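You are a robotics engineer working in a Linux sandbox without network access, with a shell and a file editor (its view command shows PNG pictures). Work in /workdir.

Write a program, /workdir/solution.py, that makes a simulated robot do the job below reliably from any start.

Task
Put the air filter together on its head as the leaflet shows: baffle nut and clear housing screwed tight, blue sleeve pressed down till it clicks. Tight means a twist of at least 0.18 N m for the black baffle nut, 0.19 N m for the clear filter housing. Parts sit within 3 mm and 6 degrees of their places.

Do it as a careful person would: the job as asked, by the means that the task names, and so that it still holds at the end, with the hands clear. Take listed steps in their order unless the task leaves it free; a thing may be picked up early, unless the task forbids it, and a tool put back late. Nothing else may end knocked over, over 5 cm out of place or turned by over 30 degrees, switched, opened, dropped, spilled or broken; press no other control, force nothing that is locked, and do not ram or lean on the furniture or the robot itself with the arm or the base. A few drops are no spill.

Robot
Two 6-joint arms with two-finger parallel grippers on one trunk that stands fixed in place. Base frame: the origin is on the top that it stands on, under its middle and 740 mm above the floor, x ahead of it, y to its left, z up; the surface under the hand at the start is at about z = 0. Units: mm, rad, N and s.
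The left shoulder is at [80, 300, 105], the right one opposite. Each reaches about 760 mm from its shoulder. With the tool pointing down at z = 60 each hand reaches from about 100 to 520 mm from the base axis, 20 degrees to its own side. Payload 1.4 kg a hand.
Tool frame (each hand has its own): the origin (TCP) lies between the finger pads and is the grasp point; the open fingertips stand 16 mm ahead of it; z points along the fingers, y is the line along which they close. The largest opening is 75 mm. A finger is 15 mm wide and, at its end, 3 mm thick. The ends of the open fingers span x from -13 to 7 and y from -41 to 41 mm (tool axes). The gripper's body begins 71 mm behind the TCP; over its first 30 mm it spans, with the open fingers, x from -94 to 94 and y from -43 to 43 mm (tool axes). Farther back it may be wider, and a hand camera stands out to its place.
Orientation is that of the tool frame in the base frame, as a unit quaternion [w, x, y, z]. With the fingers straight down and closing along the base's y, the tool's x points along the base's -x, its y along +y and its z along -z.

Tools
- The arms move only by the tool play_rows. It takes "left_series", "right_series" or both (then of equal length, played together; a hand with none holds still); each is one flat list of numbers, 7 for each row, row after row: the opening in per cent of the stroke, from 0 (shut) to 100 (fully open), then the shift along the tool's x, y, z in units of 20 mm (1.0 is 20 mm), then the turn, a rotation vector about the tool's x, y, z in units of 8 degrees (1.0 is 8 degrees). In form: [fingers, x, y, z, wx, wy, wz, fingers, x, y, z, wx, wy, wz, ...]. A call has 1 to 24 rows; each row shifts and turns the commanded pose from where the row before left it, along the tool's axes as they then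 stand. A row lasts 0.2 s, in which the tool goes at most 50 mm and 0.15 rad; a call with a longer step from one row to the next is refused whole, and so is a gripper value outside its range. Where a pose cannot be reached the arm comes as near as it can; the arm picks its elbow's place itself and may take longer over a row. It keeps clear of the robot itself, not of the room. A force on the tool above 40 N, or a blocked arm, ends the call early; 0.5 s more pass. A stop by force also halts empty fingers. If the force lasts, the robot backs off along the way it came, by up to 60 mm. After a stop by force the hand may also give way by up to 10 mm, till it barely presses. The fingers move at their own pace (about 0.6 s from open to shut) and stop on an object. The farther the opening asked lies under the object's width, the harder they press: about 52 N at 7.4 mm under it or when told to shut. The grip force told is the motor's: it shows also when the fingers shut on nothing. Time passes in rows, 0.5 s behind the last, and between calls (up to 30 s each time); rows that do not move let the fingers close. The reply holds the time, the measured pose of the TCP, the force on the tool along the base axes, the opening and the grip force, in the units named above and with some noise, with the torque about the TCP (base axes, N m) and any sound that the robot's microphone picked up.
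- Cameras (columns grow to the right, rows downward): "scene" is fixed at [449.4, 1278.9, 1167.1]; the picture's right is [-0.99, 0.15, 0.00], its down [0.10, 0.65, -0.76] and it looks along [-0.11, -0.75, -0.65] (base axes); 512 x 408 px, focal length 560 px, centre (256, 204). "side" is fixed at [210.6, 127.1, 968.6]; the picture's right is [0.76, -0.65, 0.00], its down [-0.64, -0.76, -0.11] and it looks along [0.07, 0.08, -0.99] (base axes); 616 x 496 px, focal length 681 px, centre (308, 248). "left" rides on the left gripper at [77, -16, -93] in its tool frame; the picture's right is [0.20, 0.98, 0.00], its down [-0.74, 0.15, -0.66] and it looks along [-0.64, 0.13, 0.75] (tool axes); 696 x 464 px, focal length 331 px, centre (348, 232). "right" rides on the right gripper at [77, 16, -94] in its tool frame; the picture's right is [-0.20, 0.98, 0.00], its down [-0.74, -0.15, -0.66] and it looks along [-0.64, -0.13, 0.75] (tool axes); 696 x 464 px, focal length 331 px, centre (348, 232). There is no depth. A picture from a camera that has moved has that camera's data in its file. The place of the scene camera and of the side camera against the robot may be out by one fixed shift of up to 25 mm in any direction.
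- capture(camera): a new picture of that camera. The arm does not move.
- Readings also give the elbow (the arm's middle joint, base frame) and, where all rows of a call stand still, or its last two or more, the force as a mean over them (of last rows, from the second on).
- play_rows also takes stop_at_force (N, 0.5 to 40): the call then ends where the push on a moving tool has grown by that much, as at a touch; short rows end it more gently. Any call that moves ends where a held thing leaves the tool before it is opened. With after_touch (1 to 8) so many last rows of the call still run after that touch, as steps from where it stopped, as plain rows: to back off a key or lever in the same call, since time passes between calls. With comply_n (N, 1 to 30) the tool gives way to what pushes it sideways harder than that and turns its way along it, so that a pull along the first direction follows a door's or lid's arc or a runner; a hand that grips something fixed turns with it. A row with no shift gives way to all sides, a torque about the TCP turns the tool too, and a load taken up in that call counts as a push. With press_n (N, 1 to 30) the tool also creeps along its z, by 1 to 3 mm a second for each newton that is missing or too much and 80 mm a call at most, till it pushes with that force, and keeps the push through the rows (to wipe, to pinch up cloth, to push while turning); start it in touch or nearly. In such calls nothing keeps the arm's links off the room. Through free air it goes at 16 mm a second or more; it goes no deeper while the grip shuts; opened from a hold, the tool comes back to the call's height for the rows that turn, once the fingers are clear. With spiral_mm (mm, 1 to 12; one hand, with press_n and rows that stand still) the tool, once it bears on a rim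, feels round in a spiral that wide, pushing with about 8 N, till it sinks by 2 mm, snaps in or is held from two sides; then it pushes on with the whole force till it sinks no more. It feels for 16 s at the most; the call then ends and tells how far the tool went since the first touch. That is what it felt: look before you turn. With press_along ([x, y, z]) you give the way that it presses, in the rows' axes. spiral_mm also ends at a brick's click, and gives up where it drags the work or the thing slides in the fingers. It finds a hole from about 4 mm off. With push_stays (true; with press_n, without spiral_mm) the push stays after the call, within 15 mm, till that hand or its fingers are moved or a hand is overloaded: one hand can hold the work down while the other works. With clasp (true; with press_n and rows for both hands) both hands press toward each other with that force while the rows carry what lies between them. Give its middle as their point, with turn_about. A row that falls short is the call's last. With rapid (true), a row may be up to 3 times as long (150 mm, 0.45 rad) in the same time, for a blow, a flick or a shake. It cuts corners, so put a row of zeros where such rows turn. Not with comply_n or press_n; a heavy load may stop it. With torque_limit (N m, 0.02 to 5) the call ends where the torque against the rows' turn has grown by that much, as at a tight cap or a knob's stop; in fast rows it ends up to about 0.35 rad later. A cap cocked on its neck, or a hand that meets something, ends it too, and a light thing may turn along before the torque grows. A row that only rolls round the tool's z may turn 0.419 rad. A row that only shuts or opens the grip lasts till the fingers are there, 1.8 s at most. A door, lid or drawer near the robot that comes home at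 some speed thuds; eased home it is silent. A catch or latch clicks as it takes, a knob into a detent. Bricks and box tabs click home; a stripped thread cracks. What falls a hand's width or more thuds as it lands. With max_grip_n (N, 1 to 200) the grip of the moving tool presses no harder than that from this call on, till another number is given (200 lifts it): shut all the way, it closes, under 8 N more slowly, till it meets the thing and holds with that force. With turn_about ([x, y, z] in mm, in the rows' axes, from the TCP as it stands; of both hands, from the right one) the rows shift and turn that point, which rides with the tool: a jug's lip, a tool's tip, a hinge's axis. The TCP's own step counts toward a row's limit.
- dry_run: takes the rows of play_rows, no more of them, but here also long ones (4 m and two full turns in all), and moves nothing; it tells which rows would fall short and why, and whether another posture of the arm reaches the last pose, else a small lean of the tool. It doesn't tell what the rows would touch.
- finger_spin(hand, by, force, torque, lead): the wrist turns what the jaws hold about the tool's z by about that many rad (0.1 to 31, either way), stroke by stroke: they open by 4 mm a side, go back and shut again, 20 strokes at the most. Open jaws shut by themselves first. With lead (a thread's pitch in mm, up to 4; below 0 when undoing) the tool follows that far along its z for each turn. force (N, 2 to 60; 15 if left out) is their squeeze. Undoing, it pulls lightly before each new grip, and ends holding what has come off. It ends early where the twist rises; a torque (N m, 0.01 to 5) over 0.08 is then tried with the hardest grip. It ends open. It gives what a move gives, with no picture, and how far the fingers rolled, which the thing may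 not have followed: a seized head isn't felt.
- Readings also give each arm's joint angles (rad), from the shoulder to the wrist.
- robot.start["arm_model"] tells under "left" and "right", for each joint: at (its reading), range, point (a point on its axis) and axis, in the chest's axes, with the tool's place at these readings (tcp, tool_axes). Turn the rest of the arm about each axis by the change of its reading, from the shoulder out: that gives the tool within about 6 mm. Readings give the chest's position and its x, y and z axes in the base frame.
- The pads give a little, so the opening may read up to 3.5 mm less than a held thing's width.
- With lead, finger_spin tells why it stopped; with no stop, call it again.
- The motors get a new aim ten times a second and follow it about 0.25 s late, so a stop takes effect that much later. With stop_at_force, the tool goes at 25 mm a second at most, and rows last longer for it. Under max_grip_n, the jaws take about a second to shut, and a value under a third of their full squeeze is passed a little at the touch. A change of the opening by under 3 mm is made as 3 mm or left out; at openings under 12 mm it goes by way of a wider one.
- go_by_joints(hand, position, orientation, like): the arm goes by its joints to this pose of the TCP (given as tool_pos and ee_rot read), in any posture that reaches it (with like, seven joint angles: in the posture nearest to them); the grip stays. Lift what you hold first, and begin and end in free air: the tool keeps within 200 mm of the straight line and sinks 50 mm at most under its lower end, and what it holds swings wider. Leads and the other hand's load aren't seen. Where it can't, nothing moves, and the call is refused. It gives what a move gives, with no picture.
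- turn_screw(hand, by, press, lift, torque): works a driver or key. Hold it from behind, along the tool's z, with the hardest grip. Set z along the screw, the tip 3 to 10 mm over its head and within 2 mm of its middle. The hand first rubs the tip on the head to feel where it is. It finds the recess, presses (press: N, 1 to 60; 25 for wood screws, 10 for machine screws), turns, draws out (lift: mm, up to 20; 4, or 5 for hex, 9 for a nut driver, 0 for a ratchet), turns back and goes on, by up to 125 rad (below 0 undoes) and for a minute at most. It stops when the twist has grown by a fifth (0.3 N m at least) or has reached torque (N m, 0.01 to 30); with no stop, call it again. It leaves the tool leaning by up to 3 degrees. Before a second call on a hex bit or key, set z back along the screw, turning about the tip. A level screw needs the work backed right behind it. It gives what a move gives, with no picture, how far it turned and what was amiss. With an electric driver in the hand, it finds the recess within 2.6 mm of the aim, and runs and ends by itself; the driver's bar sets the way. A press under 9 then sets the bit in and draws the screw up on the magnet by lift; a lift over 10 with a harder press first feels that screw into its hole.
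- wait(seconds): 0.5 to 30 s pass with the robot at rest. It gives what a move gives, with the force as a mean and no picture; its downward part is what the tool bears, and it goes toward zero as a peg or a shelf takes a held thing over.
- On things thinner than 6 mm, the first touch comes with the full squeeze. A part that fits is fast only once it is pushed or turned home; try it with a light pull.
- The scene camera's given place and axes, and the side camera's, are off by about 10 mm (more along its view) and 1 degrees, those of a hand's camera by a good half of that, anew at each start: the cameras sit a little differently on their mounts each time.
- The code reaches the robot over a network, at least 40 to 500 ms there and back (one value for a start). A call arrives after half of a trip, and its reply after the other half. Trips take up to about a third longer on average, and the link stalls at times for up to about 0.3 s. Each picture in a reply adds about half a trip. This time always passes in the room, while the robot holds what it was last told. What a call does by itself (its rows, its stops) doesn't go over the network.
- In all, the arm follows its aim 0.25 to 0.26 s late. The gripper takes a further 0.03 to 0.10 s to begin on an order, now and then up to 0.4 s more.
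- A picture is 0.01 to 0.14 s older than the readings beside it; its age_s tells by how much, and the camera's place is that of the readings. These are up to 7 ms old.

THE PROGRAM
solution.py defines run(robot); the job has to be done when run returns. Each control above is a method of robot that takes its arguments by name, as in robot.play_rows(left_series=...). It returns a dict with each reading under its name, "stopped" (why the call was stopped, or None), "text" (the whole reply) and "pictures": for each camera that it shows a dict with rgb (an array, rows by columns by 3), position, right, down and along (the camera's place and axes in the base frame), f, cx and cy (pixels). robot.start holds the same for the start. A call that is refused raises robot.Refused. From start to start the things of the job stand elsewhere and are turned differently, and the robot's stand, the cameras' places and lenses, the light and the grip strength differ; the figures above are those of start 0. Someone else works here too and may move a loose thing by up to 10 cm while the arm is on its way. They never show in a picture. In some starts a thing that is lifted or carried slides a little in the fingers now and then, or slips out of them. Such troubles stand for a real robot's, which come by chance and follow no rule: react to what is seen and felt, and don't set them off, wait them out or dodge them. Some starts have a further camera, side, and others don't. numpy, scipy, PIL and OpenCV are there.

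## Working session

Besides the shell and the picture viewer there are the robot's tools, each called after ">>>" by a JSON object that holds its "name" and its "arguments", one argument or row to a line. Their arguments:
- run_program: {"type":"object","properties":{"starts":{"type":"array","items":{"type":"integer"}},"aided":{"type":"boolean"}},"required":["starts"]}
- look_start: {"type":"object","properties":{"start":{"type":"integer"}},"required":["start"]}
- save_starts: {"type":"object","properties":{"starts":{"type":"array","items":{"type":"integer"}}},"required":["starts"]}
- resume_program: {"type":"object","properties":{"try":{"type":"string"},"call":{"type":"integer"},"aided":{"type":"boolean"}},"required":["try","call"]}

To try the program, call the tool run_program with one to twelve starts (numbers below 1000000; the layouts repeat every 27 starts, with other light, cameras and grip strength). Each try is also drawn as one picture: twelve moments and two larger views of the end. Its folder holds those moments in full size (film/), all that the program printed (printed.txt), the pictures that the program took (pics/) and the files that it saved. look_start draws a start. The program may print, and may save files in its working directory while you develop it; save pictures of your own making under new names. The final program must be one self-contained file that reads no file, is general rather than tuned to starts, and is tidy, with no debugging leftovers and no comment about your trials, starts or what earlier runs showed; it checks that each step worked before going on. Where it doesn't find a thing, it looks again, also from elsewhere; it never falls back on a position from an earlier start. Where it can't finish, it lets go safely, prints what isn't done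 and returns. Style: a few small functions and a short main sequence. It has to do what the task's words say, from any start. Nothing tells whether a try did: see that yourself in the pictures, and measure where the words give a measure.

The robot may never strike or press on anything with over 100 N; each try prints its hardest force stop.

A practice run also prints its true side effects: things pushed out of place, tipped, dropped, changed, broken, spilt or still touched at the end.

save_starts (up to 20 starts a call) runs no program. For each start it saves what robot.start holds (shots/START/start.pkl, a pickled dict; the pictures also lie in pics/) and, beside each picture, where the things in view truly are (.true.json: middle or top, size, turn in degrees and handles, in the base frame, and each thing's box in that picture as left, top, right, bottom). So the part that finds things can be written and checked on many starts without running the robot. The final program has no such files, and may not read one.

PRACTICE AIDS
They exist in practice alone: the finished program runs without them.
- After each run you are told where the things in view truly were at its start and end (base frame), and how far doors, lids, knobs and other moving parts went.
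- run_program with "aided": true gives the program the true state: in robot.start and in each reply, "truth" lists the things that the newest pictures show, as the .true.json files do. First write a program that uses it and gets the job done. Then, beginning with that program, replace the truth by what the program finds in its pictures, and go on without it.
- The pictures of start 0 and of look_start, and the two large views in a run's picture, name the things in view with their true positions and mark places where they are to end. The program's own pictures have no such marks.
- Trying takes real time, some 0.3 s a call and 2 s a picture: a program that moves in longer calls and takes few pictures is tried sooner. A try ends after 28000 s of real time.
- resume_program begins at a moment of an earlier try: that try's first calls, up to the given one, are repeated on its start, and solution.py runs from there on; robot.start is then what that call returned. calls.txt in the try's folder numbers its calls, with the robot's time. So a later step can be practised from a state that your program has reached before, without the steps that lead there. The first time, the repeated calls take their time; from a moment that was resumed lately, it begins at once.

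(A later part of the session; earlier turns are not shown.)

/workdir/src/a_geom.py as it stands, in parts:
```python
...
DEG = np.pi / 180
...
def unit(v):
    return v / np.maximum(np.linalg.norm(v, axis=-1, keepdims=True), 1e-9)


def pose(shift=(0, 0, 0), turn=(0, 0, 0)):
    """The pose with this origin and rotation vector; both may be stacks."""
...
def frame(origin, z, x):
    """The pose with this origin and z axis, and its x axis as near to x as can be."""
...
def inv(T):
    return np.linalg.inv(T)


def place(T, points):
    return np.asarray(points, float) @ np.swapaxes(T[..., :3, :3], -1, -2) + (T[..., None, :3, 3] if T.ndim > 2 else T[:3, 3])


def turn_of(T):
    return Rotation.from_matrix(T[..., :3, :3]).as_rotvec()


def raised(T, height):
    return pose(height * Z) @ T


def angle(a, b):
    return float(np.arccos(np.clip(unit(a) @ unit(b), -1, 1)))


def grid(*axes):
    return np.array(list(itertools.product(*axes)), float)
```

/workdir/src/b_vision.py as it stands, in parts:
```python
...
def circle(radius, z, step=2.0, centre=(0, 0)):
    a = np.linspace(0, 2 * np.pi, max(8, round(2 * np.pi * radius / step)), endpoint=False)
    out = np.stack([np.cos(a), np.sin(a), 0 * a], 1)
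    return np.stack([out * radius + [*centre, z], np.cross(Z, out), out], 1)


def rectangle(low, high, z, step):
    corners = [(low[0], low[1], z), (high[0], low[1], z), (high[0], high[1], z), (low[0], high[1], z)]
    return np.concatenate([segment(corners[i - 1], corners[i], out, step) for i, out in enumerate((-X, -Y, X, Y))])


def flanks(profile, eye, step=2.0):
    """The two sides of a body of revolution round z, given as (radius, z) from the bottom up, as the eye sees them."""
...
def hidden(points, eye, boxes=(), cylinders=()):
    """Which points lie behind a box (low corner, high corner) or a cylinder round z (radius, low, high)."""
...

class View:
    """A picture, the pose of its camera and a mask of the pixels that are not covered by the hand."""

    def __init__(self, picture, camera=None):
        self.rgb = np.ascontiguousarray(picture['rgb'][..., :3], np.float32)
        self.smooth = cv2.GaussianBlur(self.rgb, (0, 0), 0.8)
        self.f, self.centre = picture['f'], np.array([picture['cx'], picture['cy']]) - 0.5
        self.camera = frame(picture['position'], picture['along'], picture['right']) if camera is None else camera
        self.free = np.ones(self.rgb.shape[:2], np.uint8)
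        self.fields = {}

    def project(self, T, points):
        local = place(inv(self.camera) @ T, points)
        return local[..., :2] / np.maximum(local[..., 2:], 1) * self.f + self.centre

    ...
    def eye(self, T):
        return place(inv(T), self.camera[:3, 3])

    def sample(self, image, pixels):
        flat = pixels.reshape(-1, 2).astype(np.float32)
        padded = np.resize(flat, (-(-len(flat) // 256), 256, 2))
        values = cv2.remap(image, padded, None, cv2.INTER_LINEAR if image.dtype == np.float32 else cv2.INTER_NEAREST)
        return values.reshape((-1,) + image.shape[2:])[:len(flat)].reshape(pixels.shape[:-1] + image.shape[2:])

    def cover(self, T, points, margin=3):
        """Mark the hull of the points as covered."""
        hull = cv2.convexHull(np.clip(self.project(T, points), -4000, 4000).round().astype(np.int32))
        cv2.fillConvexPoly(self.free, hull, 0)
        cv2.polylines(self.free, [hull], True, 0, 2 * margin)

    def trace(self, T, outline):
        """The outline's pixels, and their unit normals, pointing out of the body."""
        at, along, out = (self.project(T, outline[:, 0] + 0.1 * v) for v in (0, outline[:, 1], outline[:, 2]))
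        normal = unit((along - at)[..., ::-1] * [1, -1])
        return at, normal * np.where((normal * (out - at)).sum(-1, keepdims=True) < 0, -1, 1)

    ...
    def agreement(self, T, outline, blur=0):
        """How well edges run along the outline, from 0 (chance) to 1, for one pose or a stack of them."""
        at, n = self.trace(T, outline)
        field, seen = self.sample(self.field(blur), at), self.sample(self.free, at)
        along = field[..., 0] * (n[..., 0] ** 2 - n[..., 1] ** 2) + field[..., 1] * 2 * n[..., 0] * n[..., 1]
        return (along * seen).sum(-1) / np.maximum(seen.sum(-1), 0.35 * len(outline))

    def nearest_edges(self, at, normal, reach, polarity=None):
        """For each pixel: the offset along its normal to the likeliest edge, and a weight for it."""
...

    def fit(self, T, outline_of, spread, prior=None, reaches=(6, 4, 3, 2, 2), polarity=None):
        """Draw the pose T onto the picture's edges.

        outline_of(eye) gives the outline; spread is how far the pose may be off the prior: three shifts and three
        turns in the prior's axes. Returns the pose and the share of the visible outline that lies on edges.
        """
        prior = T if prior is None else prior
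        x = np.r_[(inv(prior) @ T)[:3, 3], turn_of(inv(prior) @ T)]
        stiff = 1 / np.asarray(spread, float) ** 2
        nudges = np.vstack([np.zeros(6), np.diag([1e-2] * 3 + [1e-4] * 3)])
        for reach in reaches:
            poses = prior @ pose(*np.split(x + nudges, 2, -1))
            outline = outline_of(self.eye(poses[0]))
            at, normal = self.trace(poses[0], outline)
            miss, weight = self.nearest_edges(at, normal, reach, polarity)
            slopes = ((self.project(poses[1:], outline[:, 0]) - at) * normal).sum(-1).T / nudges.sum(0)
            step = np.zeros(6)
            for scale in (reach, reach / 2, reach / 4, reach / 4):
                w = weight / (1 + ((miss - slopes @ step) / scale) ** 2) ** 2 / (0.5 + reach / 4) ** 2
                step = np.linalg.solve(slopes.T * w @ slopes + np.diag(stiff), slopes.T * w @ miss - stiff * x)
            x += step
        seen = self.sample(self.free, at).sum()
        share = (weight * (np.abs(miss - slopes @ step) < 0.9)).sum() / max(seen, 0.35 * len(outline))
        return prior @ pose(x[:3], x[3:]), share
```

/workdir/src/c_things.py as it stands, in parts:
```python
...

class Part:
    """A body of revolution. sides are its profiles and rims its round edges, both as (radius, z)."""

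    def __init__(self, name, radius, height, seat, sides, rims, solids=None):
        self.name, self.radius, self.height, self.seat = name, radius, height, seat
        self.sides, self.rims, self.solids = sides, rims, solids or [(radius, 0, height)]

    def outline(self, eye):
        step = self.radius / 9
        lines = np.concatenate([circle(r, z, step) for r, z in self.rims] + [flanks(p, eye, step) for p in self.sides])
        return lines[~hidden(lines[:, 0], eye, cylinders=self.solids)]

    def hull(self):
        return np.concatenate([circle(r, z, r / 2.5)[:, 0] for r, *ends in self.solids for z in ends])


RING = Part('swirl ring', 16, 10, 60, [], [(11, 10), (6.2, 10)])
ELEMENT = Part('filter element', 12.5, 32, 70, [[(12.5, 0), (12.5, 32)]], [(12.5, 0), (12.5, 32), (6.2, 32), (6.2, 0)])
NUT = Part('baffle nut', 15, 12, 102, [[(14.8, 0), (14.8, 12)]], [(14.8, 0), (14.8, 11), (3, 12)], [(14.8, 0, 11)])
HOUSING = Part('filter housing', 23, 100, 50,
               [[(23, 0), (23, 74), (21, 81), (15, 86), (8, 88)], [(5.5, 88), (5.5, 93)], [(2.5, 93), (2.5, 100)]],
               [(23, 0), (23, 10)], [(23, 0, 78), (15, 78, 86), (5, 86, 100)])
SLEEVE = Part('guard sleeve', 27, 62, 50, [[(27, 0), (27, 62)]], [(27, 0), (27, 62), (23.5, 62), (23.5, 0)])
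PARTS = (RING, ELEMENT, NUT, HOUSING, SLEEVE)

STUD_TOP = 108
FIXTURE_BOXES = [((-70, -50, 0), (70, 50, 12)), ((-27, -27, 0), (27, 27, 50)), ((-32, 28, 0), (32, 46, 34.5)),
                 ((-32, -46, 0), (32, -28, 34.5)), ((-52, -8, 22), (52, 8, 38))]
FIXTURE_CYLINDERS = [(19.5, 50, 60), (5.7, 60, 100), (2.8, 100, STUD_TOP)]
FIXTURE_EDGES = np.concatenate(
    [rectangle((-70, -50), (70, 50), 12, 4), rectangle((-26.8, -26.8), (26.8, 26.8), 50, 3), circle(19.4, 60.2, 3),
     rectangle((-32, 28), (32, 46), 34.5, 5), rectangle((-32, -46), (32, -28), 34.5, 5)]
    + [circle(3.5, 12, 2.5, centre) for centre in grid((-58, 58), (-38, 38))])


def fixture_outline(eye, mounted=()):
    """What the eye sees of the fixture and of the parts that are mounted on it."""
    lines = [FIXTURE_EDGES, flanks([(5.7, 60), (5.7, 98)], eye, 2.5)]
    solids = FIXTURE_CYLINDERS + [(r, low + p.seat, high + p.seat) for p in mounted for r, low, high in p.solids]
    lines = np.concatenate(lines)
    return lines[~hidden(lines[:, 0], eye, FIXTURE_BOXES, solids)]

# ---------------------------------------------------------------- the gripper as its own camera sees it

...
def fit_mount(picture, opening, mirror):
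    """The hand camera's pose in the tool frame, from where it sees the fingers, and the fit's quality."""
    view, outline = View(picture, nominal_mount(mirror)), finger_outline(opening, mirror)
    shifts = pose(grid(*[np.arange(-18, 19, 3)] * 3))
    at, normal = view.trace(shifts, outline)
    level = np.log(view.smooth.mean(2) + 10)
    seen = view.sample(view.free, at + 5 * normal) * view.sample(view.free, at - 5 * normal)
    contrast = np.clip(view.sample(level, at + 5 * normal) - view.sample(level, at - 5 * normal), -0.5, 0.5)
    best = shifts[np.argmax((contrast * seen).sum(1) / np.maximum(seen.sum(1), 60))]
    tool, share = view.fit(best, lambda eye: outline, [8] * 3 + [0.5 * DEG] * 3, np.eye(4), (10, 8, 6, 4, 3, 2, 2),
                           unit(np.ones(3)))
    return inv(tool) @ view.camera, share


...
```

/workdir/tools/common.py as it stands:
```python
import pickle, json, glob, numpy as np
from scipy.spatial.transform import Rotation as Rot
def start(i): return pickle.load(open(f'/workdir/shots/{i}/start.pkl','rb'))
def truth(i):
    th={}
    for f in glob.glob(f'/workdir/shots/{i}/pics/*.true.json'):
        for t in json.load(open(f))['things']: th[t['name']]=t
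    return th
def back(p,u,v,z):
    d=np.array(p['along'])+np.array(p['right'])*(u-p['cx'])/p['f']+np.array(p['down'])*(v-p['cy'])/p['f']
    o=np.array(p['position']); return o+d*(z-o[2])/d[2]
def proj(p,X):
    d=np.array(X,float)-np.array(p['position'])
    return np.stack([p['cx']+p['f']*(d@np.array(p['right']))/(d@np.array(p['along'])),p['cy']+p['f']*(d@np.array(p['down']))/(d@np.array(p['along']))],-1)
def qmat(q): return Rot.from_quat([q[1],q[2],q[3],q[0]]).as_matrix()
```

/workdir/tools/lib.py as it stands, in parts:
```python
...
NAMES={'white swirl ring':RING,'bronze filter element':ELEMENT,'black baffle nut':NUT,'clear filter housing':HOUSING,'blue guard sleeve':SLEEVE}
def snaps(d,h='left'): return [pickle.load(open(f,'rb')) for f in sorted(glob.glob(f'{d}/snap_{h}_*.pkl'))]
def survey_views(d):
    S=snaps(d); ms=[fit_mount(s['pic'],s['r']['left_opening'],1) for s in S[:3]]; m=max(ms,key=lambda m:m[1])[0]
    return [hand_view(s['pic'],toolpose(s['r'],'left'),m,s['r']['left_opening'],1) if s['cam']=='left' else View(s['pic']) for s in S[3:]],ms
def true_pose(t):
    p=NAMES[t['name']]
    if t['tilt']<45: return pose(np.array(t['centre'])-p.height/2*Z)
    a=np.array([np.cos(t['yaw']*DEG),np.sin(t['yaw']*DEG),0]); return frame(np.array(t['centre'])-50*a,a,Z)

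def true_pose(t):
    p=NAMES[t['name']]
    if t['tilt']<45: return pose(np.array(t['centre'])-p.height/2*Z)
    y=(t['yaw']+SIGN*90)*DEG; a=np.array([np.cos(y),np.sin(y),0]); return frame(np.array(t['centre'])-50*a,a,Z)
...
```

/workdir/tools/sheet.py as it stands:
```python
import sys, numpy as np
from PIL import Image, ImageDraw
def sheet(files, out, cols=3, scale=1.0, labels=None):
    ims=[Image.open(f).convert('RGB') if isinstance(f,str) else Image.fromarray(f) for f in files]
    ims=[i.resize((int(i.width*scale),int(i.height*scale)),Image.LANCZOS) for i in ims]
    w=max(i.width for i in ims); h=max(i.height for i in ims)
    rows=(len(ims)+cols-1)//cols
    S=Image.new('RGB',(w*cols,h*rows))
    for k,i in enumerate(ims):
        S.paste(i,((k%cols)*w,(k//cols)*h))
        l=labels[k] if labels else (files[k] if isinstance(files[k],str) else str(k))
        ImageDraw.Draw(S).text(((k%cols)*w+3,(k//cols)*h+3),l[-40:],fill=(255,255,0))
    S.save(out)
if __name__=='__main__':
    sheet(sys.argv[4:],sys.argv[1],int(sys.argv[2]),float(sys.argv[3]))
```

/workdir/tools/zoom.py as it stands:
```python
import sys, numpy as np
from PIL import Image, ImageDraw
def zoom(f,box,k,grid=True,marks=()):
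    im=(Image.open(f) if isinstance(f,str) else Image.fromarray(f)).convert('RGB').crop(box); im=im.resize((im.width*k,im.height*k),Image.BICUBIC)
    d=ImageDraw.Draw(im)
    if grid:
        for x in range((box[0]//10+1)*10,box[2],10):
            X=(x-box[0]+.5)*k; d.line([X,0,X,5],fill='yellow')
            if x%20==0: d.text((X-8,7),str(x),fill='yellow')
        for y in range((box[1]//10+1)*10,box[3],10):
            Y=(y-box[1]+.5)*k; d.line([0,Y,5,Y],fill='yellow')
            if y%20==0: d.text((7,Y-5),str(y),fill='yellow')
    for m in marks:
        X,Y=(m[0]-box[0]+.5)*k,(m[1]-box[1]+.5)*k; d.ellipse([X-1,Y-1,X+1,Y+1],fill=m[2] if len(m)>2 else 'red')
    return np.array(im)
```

View /workdir/view/a.png

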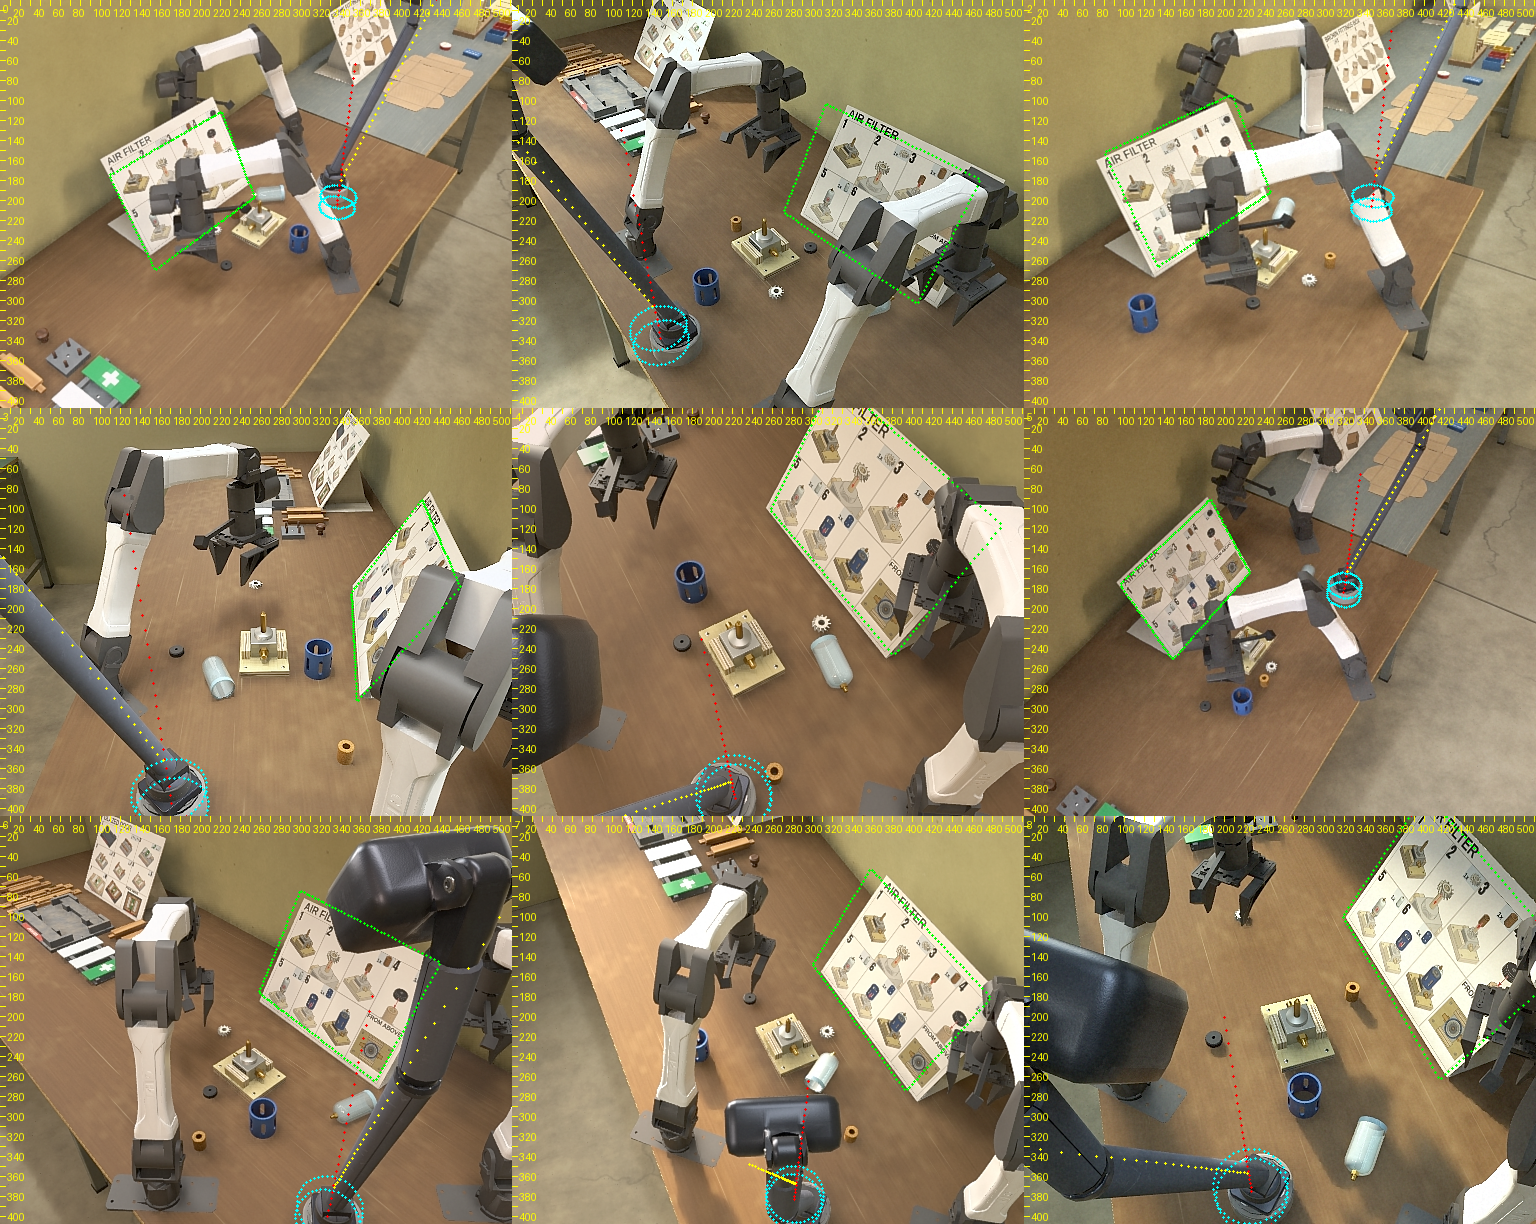

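```bash
cd /workdir; python3 - <<'E'
s=open('src/b_vision.py').read()
old=s[s.index("    def fit(self, T, outline_of"):]
new='''    def fit(self, T, outline_of, prior, doubt, reaches=(6, 4, 3, 2, 2), polarity=None):
        """Draw the pose T onto the picture's edges; outline_of(eye) gives the outline.

        doubt is the covariance of the prior pose, as shift and turn in its own axes. Returns the pose, its
        covariance and the share of the visible outline that lies on edges.
        """
        x, stiff = twist(inv(prior) @ T), inv(doubt)
        nudges = np.vstack([np.zeros(6), np.diag([1e-2] * 3 + [1e-4] * 3)])
        for reach in reaches:
            poses = prior @ pose(*np.split(x + nudges, 2, -1))
            outline = outline_of(self.eye(poses[0]))
            at, normal = self.trace(poses[0], outline)
            miss, weight = self.nearest_edges(at, normal, reach, polarity)
            slopes = ((self.project(poses[1:], outline[:, 0]) - at) * normal).sum(-1).T / nudges.sum(0)
            step = np.zeros(6)
            for scale in (reach, reach / 2, reach / 4, reach / 4):
                w = weight / (1 + ((miss - slopes @ step) / scale) ** 2) ** 2 / (0.5 + reach / 4) ** 2
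                firmness = slopes.T * w @ slopes + stiff
                step = np.linalg.solve(firmness, slopes.T * w @ miss - stiff @ x)
            x += step
        seen = self.sample(self.free, at).sum()
        share = (weight * (np.abs(miss - slopes @ step) < 0.9)).sum() / max(seen, 0.35 * len(outline), 1)
        return Fit(prior @ pose(x[:3], x[3:]), inv(firmness), share)

    def table_tint(self):
        """The median tint of the table in front of the robot."""
        pixels = self.project(np.eye(4), grid(np.arange(60, 620, 10), np.arange(-150, 450, 10), [0]))
        return np.median(self.sample(self.tint, pixels[self.sample(self.free, pixels) > 0]), 0)

    def likeness(self, colour):
        """How near each pixel comes to a colour, given as its tint against the table's and the spread of that."""
        off = (self.tint - self.table - colour[0]) / colour[1]
        return (np.exp(-0.5 * (off ** 2).sum(2)) * self.free).astype(np.float32)
'''
s=s.replace(old,new)
s=s.replace("""        self.free = np.ones(self.rgb.shape[:2], np.uint8)
""","""        self.free = np.ones(self.rgb.shape[:2], np.uint8)
        level = np.log(self.smooth + 8)
        self.tint = np.dstack([level.mean(2), level[..., 0] - level[..., 1], level[..., 2] - level[..., 1]])
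        self.table = None
""")
s=s.replace("class View:","Fit = namedtuple('Fit', 'pose doubt share')\n\n\nclass View:")
s=s.replace('''    def cover(self, T, points, margin=3):
        """Mark the hull of the points as covered."""
        hull = cv2.convexHull(np.clip(self.project(T, points), -4000, 4000).round().astype(np.int32))
        cv2.fillConvexPoly(self.free, hull, 0)
        cv2.polylines(self.free, [hull], True, 0, 2 * margin)
''','''    def patch(self, T, points, margin=0):
        """A mask of the hull of the points, widened by so many pixels."""
        hull = cv2.convexHull(np.clip(self.project(T, points), -4000, 4000).round().astype(np.int32))
        mask = cv2.fillConvexPoly(np.zeros_like(self.free), hull, 1)
        return cv2.polylines(mask, [hull], True, 1, 2 * margin + 1) > 0

    def cover(self, T, points, margin=3):
        self.free[self.patch(T, points, margin)] = 0
''')
open('src/b_vision.py','w').write(s)
s=open('src/a_geom.py').read()
s=s.replace('''def raised(''','''def twist(T):
    return np.concatenate([T[..., :3, 3], turn_of(T)], -1)


def spread(shift, turn):
    """The covariance of a pose that may be off by so much."""
    return np.diag(np.r_[np.ones(3) * shift, np.ones(3) * turn] ** 2)


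def raised(''')
open('src/a_geom.py','w').write(s)
s=open('src/c_things.py').read()
s=s.replace('''    tool, share = view.fit(best, lambda eye: outline, [8] * 3 + [0.5 * DEG] * 3, np.eye(4), (10, 8, 6, 4, 3, 2, 2),
                           unit(np.ones(3)))
    return inv(tool) @ view.camera, share''','''    fit = view.fit(best, lambda eye: outline, np.eye(4), spread(8, 0.5 * DEG), (10, 8, 6, 4, 3, 2, 2), unit(np.ones(3)))
    return inv(fit.pose) @ view.camera, fit.share''')
i=s.index('class Part:'); j=s.index('# ---------------------------------------------------------------- the gripper')
s=s[:i]+'''class Part:
    """A body of revolution. sides are its profiles and rims its round edges, both as (radius, z)."""

    def __init__(self, name, seat, colour, solids, sides, rims):
        self.name, self.seat, self.colour = name, seat, np.float32(colour)
        self.solids, self.sides, self.rims = solids, sides, rims
        self.radius, self.height = solids[0][0], solids[-1][2]
        self.hull = np.concatenate([circle(r, z, r / 2.5)[:, 0] for r, *ends in solids for z in ends])
        self.upright, self.lying = np.eye(4), frame((-self.height / 2, 0, self.radius), X, -Z)

    def outline(self, eye):
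        step = self.radius / 9
        lines = np.concatenate([circle(r, z, step) for r, z in self.rims] + [flanks(p, eye, step) for p in self.sides])
        return lines[~hidden(lines[:, 0], eye, cylinders=self.solids)]


RING = Part('swirl ring', 60, [(0.8, -0.24, 0.29), (0.35, 0.08, 0.1)], [(16, 0, 10)], [], [(11, 10), (6.2, 10)])
ELEMENT = Part('filter element', 70, [(0.3, 0.05, -0.36), (0.5, 0.12, 0.14)], [(12.5, 0, 32)],
               [[(12.5, 0), (12.5, 32)]], [(12.5, 0), (12.5, 32), (6.2, 32), (6.2, 0)])
NUT = Part('baffle nut', 102, [(-0.15, -0.25, 0.33), (0.35, 0.08, 0.1)], [(14.8, 0, 11), (4, 11, 12)],
           [[(14.8, 0), (14.8, 11)]], [(14.8, 0), (14.8, 11), (3, 12)])
HOUSING = Part('filter housing', 50, [(0.65, -0.32, 0.33), (0.35, 0.08, 0.1)], [(23, 0, 78), (15, 78, 86), (5, 86, 100)],
               [[(23, 0), (23, 74), (21, 81), (15, 86), (8, 88)], [(5.5, 88), (5.5, 93)], [(2.5, 93), (2.5, 100)]],
               [(23, 0), (23, 10)])
SLEEVE = Part('guard sleeve', 50, [(-0.1, -0.7, 0.95), (0.7, 0.25, 0.25)], [(27, 0, 62)],
              [[(27, 0), (27, 62)]], [(27, 0), (27, 62), (23.5, 62), (23.5, 0)])
PARTS = (RING, ELEMENT, NUT, HOUSING, SLEEVE)
STUD_TOP = 108


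class Fixture:
    """The filter head in its plywood cradle, with the parts that are mounted on it so far."""
    name, radius, upright = 'filter head', 55, np.eye(4)
    colour = np.float32([(0.65, -0.19, 0.05), (0.3, 0.07, 0.1)])
    boxes = [((-70, -50, 0), (70, 50, 12)), ((-27, -27, 0), (27, 27, 50)), ((-32, 28, 0), (32, 46, 34.5)),
             ((-32, -46, 0), (32, -28, 34.5)), ((-52, -8, 22), (52, 8, 38))]
    hull = np.concatenate([grid(*zip(*box)) for box in boxes])
    edges = np.concatenate(
        [rectangle((-70, -50), (70, 50), 12, 4), rectangle((-26.8, -26.8), (26.8, 26.8), 50, 3), circle(19.4, 60.2, 3),
         rectangle((-32, 28), (32, 46), 34.5, 5), rectangle((-32, -46), (32, -28), 34.5, 5)]
        + [circle(3.5, 12, 2.5, centre) for centre in grid((-58, 58), (-38, 38))])

    def __init__(self):
        self.solids = [(19.5, 50, 60), (5.7, 60, 100), (2.8, 100, STUD_TOP)]

    def outline(self, eye):
        lines = np.concatenate([self.edges, flanks([(5.7, 60), (5.7, 98)], eye, 2.5)])
        return lines[~hidden(lines[:, 0], eye, self.boxes, self.solids)]


'''+s[j:]
open('src/c_things.py','w').write(s)
E
cat > src/d_find.py <<'E'


# ---------------------------------------------------------------- finding things on the table

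Sighting = namedtuple('Sighting', 'score pose rest')


def on_table(spots):
    """Poses from rows of x, y and turn about the vertical."""
    spots = np.asarray(spots, float)
    return pose(spots * [1, 1, 0], spots[..., 2:] * Z)


def colour_peaks(view, likeness, thing, height, middle, reach):
    """The places within reach of the middle that show a patch of the thing's colour and size."""
    steps = np.arange(-reach, reach + 1, 3)
    places = grid(middle[0] + steps, middle[1] + steps, [height])
    chart = view.sample(likeness, view.project(np.eye(4), places)).reshape(len(steps), -1)
    size = thing.radius / 3
    chart = cv2.GaussianBlur(chart, (0, 0), 0.7 * size) - cv2.GaussianBlur(chart, (0, 0), 1.6 * size)
    peaks = np.flatnonzero((chart == cv2.dilate(chart, np.ones((2 * round(size) + 1,) * 2))) & (chart > 0.04))
    return places[peaks[np.argsort(-chart.flat[peaks])][:4]]


def colour_match(view, likeness, thing, T):
    """How well the thing's colour fills its shape at this pose, and stops there."""
    inside, free = view.patch(T, thing.hull), view.free > 0
    around = view.patch(T, thing.hull, 8) & ~view.patch(T, thing.hull, 3)
    if (inside & free).sum() < 0.5 * inside.sum() + 20 or (around & free).sum() < 20:
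        return 0
    return np.percentile(likeness[inside & free], 70) * (1 - likeness[around & free].mean()) ** 2


def find(view, thing, rest, middle=(330, 100), reach=480):
    """The best sighting of a thing that rests on the table in the given way."""
    likeness, best = view.likeness(thing.colour), Sighting(0, None, rest)
    is_round = isinstance(thing, Part) and rest[2, 2] != 0
    turns = [0] if is_round else np.arange(0, 360 if thing is HOUSING else 180, 7.5) * DEG
    steps = np.linspace(-0.7, 0.7, 11) * max(thing.radius, 18)
    for peak in colour_peaks(view, likeness, thing, place(rest, thing.hull)[:, 2].mean(), middle, reach):
        spots = grid(peak[0] + steps, peak[1] + steps, turns)
        merit = np.zeros((len(steps) ** 2, len(turns)))
        for k, turn in enumerate(turns):
            outline = thing.outline(view.eye(on_table([*peak[:2], turn]) @ rest))
            merit[:, k] = view.agreement(on_table(spots[k::len(turns)]) @ rest, outline[::2], 1 if is_round else 2)
        T = on_table(spots[merit.argmax()]) @ rest
        fit = view.fit(T, thing.outline, T, spread(12, 4 * DEG), (4, 3, 2, 2) if is_round else (8, 6, 4, 3, 2, 2))
        score = fit.share * np.sqrt(colour_match(view, likeness, thing, fit.pose))
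        if score > best.score:
            best = Sighting(score, fit.pose, rest)
    return best


LEAFLET_COLOUR = np.float32([(0.7, -0.2, 0.26), (0.35, 0.08, 0.1)])
LEAFLET_FACE = frame((0, -96.5, 0), (0, -265, 134), X)
LEAFLET_EDGES = rectangle((-210, 0), (210, 297), 0, 25)


def find_leaflet(views):
    """The pose on the table at which the leaflet's pale face best fits all the views, and how well."""
    views = [(view, view.likeness(LEAFLET_COLOUR)) for view in views]
    spots = grid(np.arange(150, 800, 35), np.arange(-450, 600, 35), np.arange(0, 360, 10) * DEG)
    for gap, step in ((28, 12), (12, 4), (5, 0)):
        faces, merit = on_table(spots) @ LEAFLET_FACE, np.zeros(len(spots))
        edges = LEAFLET_EDGES[::2 if gap > 20 else 1]
        for view, likeness in views:
            inner, outer = (view.project(faces, edges[:, 0] + way * gap * edges[:, 2]) for way in (-1, 1))
            contrast = (view.sample(likeness, inner) - view.sample(likeness, outer) - 0.1)
            seen = view.sample(view.free, inner) * view.sample(view.free, outer)
            merit += (contrast * seen).mean(1) * (place(inv(faces), view.camera[None, :3, 3])[:, 0, 2] > 0)
        best = spots[np.argsort(-merit)[:4]]
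        spots = (best[:, None] + grid(*[range(-2, 3)] * 3) * [step, step, step / 4 * DEG]).reshape(-1, 3)
    return on_table(best[0]), merit.max()
E
cat > /tmp/t.py <<'E'
exec(open('/workdir/tools/lib.py').read())
import time,os
res={}
for d in sorted(glob.glob('runs/00[78]_start*')):
    n=int(d.split('start')[1]); views,ms=survey_views(d); S=snaps(d)[3:]; tr=truth(n%27)
    for v in views: v.table=v.table_tint()
    t0=time.time(); TL,m=find_leaflet(views); L=tr['filter leaflet']
    print(n,n%27,'leaf',(TL[:2,3]-L['centre'][:2]).round(),round((turn_of(TL)[2]/DEG-L['yaw']+180)%360-180),'m%.2f'%m,'%.1fs'%(time.time()-t0),end=' ')
    views=[v for v,s in zip(views,S) if s['cam']=='left']
    for v in views: v.cover(TL@LEAFLET_FACE,LEAFLET_EDGES[:,0],0)
    F=Fixture(); t0=time.time(); ss=[find(v,F,F.upright) for v in views]; print('fix',*['%.2f'%s.score for s in ss],end=' ')
    TF=max(ss,key=lambda s:s.score).pose
    for name,p in NAMES.items():
        ss=[find(v,p,p.lying if p is HOUSING else p.upright) for v in views]; T=true_pose(tr[name])
        print('|',name.split()[-1][:3],*['%.2f%s'%(s.score,'' if s.pose is None or (np.linalg.norm((s.pose-T)[:2,3])<50 and angle(s.pose[:3,2],T[:3,2])<.5) else '!') for s in ss],end=' ')
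    print('%.1fs'%(time.time()-t0))
E
time python3 /tmp/t.py
```

```text
100 19 leaf [-3. -6.] -1 m0.55 0.5s fix 0.66 0.29 0.05 | rin 0.46 0.38 0.23! | ele 0.74 0.57 0.05! | nut 0.70 0.76 0.18! | hou 0.38! 0.50! 0.66 | sle 0.78 0.60 0.00 3.2s
101 20 leaf [18. 18.] 0 m0.47 0.5s fix 0.81 0.09 0.00 | rin 0.72 0.22! 0.17! | ele 0.70 0.04! 0.27! | nut 0.75 0.19! 0.24! | hou 0.25! 0.73 0.51 | sle 0.53 0.53 0.00 2.8s
102 21 leaf [-10.  21.] 0 m0.43 0.5s fix 0.71 0.72 0.15 | rin 0.90 0.26! 0.46! | ele 0.71 0.71 0.69 | nut 0.77 0.22! 0.18! | hou 0.35! 0.67 0.77 | sle 0.77 0.00 0.00 3.8s
103 22 leaf [10.  6.] 2 m0.38 0.4s fix 0.82 0.64 0.00 | rin 0.93 0.72 0.27! | ele 0.72 0.75 0.69 | nut 0.89 0.75 0.23! | hou 0.49 0.72 0.71 | sle 0.00 0.00 0.00 3.1s
104 23 leaf [-10. -26.] 1 m0.54 0.5s fix 0.70 0.07 0.10 | rin 0.32! 0.17! 0.21! | ele 0.70 0.76 0.00 | nut 0.62 0.24! 0.20! | hou 0.54 0.72 0.28! | sle 0.66 0.00 0.00 3.1s
105 24 leaf [-24.  12.] -4 m0.57 0.4s fix 0.66 0.16 0.06 | rin 0.80 0.73 0.26! | ele 0.74 0.87 0.79 | nut 0.80 0.73 0.20! | hou 0.73! 0.27! 0.26! | sle 0.57 0.31 0.00 3.3s
106 25 leaf [1. 6.] 0 m0.50 0.5s fix 0.79 0.00 0.06 | rin 0.89 0.93 0.27! | ele 0.26! 0.70 0.85 | nut 0.76 0.79 0.23! | hou 0.82 0.80 0.73! | sle 0.00 0.00 0.00 3.2s
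107 26 leaf [1. 2.] 4 m0.07 0.5s fix 0.00 0.00 0.05 | rin 0.20! 0.25! 0.22! | ele 0.37 0.30 0.19! | nut 0.34! 0.76 0.21! | hou 0.36! 0.46 0.25! | sle 0.66 0.30 0.00 2.9s
108 0 leaf [11. -9.] 1 m0.67 0.4s fix 0.68 0.58 0.00 | rin 0.66 0.23! 0.19! | ele 0.75 0.86 0.13! | nut 0.85 0.19! 0.26! | hou 0.75 0.84 0.00 | sle 0.71 0.53 0.00 2.6s
109 1 leaf [-28.  16.] 1 m0.57 0.5s fix 0.42 0.67 0.00 | rin 0.38 0.88 0.30! | ele 0.69 0.07! 0.04! | nut 0.73 0.82 0.20! | hou 0.33! 0.73 0.42! | sle 0.31 0.00 0.00 3.1s
110 2 leaf [ 5. -5.] 0 m0.83 0.5s fix 0.74 0.63 0.09 | rin 0.75 0.26! 0.21! | ele 0.74 0.80 0.00 | nut 0.72 0.22! 0.22! | hou 0.82 0.69 0.74 | sle 0.64 0.47 0.00 3.9s
111 3 leaf [ 2. -1.] 0 m0.96 0.6s fix 0.80 0.07 0.04 | rin 0.81 0.18! 0.22! | ele 0.21! 0.70 0.74 | nut 0.76 0.28! 0.24! | hou 0.71 0.47! 0.25! | sle 0.80 0.35 0.35 4.8s
112 4 leaf [ -6. -15.] 0 m0.68 0.6s fix 0.84 0.00 0.05 | rin 0.78 0.71 0.28! | ele 0.71 0.70 0.00 | nut 0.79 0.24! 0.18! | hou 0.36! 0.57! 0.14! | sle 0.49 0.00 0.00 3.1s
113 5 leaf [-10.  -7.] -1 m0.14 0.5s fix 0.33 0.45 0.00 | rin 0.39 0.45 0.46 | ele 0.09! 0.71 0.74 | nut 0.57 0.28! 0.22! | hou 0.55! 0.54! 0.70 | sle 0.69 0.00 0.00 3.1s
114 6 leaf [  2. -15.] -2 m0.45 0.4s fix 0.81 0.00 0.00 | rin 0.85 0.19! 0.18! | ele 0.75 0.15! 0.05! | nut 0.78 0.75 0.18! | hou 0.21! 0.69 0.50! | sle 0.00 0.00 0.00 2.6s
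115 7 leaf [24. -2.] 1 m0.42 0.4s fix 0.64 0.40 0.07 | rin 0.80 0.32! 0.27! | ele 0.71 0.74 0.70 | nut 0.74 0.69 0.20! | hou 0.39! 0.28! 0.32! | sle 0.75 0.67 0.27 3.3s
116 8 leaf [22. 12.] 2 m0.77 0.5s fix 0.71 0.58 0.11 | rin 0.50 0.46 0.19! | ele 0.70 0.73 0.06! | nut 0.73 0.18! 0.21! | hou 0.78 0.71 0.79 | sle 0.60 0.00 0.00 3.3s
117 9 leaf [16. -6.] -1 m0.62 0.6s fix 0.77 0.10 0.00 | rin 0.52 0.15! 0.21! | ele 0.74 0.77 0.00 | nut 0.74 0.80 0.77 | hou 0.51! 0.77 0.21! | sle 0.00 0.00 0.00 4.4s
118 10 leaf [-32.  11.] -1 m0.50 0.6s fix 0.77 0.00 0.00 | rin 0.27! 0.31! 0.23! | ele 0.63! 0.60 0.52 | nut 0.87! 0.77 0.26! | hou 0.69 0.45 0.18! | sle 0.19 0.21! 0.00 3.4s
119 11 leaf [-12.   6.] 0 m0.29 0.5s fix 0.61 0.13 0.12 | rin 0.53 0.51 0.25! | ele 0.68 0.05! 0.08! | nut 0.76 0.22! 0.15! | hou 0.57 0.69 0.76 | sle 0.77 0.59 0.00 3.2s
120 12 leaf [-1. -2.] 0 m0.86 0.5s fix 0.77 0.00 0.00 | rin 0.83 0.86 0.47 | ele 0.46 0.76 0.00 | nut 0.78 0.23! 0.17! | hou 0.74 0.80 0.16! | sle 0.00 0.00 0.00 2.5s
121 13 leaf [  3. -11.] 2 m0.58 0.7s fix 0.78 0.60 0.00 | rin 0.74 0.15! 0.24! | ele 0.73 0.71 0.65 | nut 0.76 0.24! 0.22! | hou 0.36! 0.58! 0.49! | sle 0.59 0.43 0.00 4.0s
122 14 leaf [-2. 19.] 2 m0.44 0.4s fix 0.46 0.58 0.00 | rin 0.46 0.57 0.26! | ele 0.44 0.63 0.72 | nut 0.75 0.84 0.18! | hou 0.75 0.72 0.63 | sle 0.40 0.36 0.00 2.8s
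123 15 leaf [-8. -7.] 0 m0.43 0.5s fix 0.68 0.07 0.06 | rin 0.23! 0.06! 0.24! | ele 0.77 0.05! 0.00 | nut 0.80 0.67 0.17! | hou 0.87 0.80 0.30! | sle 0.00 0.00 0.00 3.2s
real	1m37.947s
user	2m16.586s
sys	0m1.407s
```

```bash
cd /workdir; cat > /tmp/t.py <<'E'
exec(open('/workdir/tools/lib.py').read())
import time,os
C={}
for d in sorted(glob.glob('runs/00[78]_start*')):
    n=int(d.split('start')[1]); views,ms=survey_views(d); S=snaps(d)[3:]; tr=truth(n%27)
    views=[v for v,s in zip(views,S) if s['cam']=='left']; v=views[1]
    L=tr['filter leaflet']; T=pose([*L['centre'][:2],0],L['yaw']*DEG*Z)
    px=v.project(T@LEAFLET_FACE,grid(np.arange(-180,181,5),np.arange(20,280,5),[0])); c=v.sample(v.tint,px[v.sample(v.free,px)>0]); c=c[c[:,0]>np.median(c[:,0])]
    print(n,'table',v.table_tint(),'leaf',np.median(c,0),'finger',np.median(v.tint[330:400,300:420].reshape(-1,3),0))
ims=[s['pic']['rgb'] for d in ('runs/007_start107','runs/008_start113','runs/008_start118') for s in snaps(d)[3:] if s['cam']=='left']
sheet(ims,'view/a.png',3,0.8)
E
time python3 /tmp/t.py
```

```text
100 table [ 4.56  0.25 -0.38] leaf [ 5.32  0.06 -0.13] finger [ 3.99  0.03 -0.12]
101 table [ 4.63  0.23 -0.33] leaf [ 5.42  0.04 -0.09] finger [ 4.1  -0.   -0.04]
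102 table [ 4.54  0.27 -0.33] leaf [ 5.39  0.08 -0.09] finger [ 4.19  0.06 -0.09]
103 table [ 4.72  0.26 -0.31] leaf [ 5.43  0.06 -0.08] finger [ 4.34  0.03 -0.05]
104 table [ 4.53  0.21 -0.29] leaf [ 5.3   0.03 -0.08] finger [ 4.19 -0.03  0.  ]
105 table [ 4.59  0.23 -0.35] leaf [ 5.49  0.02 -0.07] finger [ 4.03  0.01 -0.1 ]
106 table [ 4.62  0.23 -0.31] leaf [ 5.36  0.04 -0.09] finger [ 4.2   0.01 -0.05]
107 table [ 4.81  0.33 -0.47] leaf [ 5.25  0.1  -0.12] finger [ 4.17  0.06 -0.08]
108 table [ 4.74  0.21 -0.27] leaf [ 5.5  -0.01 -0.03] finger [ 4.14  0.02 -0.07]
109 table [ 4.58  0.2  -0.3 ] leaf [ 5.28  0.01 -0.08] finger [ 4.23 -0.02 -0.04]
110 table [ 4.58  0.21 -0.32] leaf [ 5.41  0.01 -0.08] finger [ 4.05 -0.02 -0.03]
111 table [ 4.52  0.19 -0.3 ] leaf [ 5.34 -0.01 -0.06] finger [ 4.01 -0.03 -0.05]
112 table [ 4.72  0.22 -0.28] leaf [ 5.47  0.03 -0.06] finger [ 4.16 -0.   -0.02]
113 table [ 4.55  0.33 -0.43] leaf [ 5.5   0.04 -0.09] finger [ 3.74  0.04 -0.13]
114 table [ 4.48  0.29 -0.36] leaf [ 5.25  0.09 -0.12] finger [ 4.04  0.07 -0.1 ]
115 table [ 4.3   0.3  -0.39] leaf [ 5.22  0.09 -0.12] finger [ 3.58  0.09 -0.17]
116 table [ 4.59  0.23 -0.34] leaf [ 5.37  0.04 -0.11] finger [ 4.08  0.02 -0.09]
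117 table [ 4.68  0.21 -0.28] leaf [ 5.39  0.01 -0.06] finger [ 4.16 -0.   -0.04]
118 table [ 4.78  0.25 -0.31] leaf [ 5.47  0.05 -0.08] finger [ 4.31  0.03 -0.04]
119 table [ 4.44  0.24 -0.34] leaf [ 5.3   0.04 -0.09] finger [ 3.8   0.03 -0.14]
120 table [ 4.66  0.24 -0.36] leaf [ 5.43  0.02 -0.1 ] finger [ 4.12  0.02 -0.1 ]
121 table [ 4.59  0.27 -0.33] leaf [ 5.31  0.08 -0.1 ] finger [ 4.13  0.05 -0.06]
122 table [ 4.8   0.23 -0.31] leaf [ 5.44  0.02 -0.05] finger [ 4.52  0.01 -0.02]
123 table [ 4.73  0.19 -0.29] leaf [ 5.55 -0.01 -0.03] finger [ 4.22 -0.02 -0.08]
real	0m9.846s
user	0m9.891s
sys	0m0.397s
```

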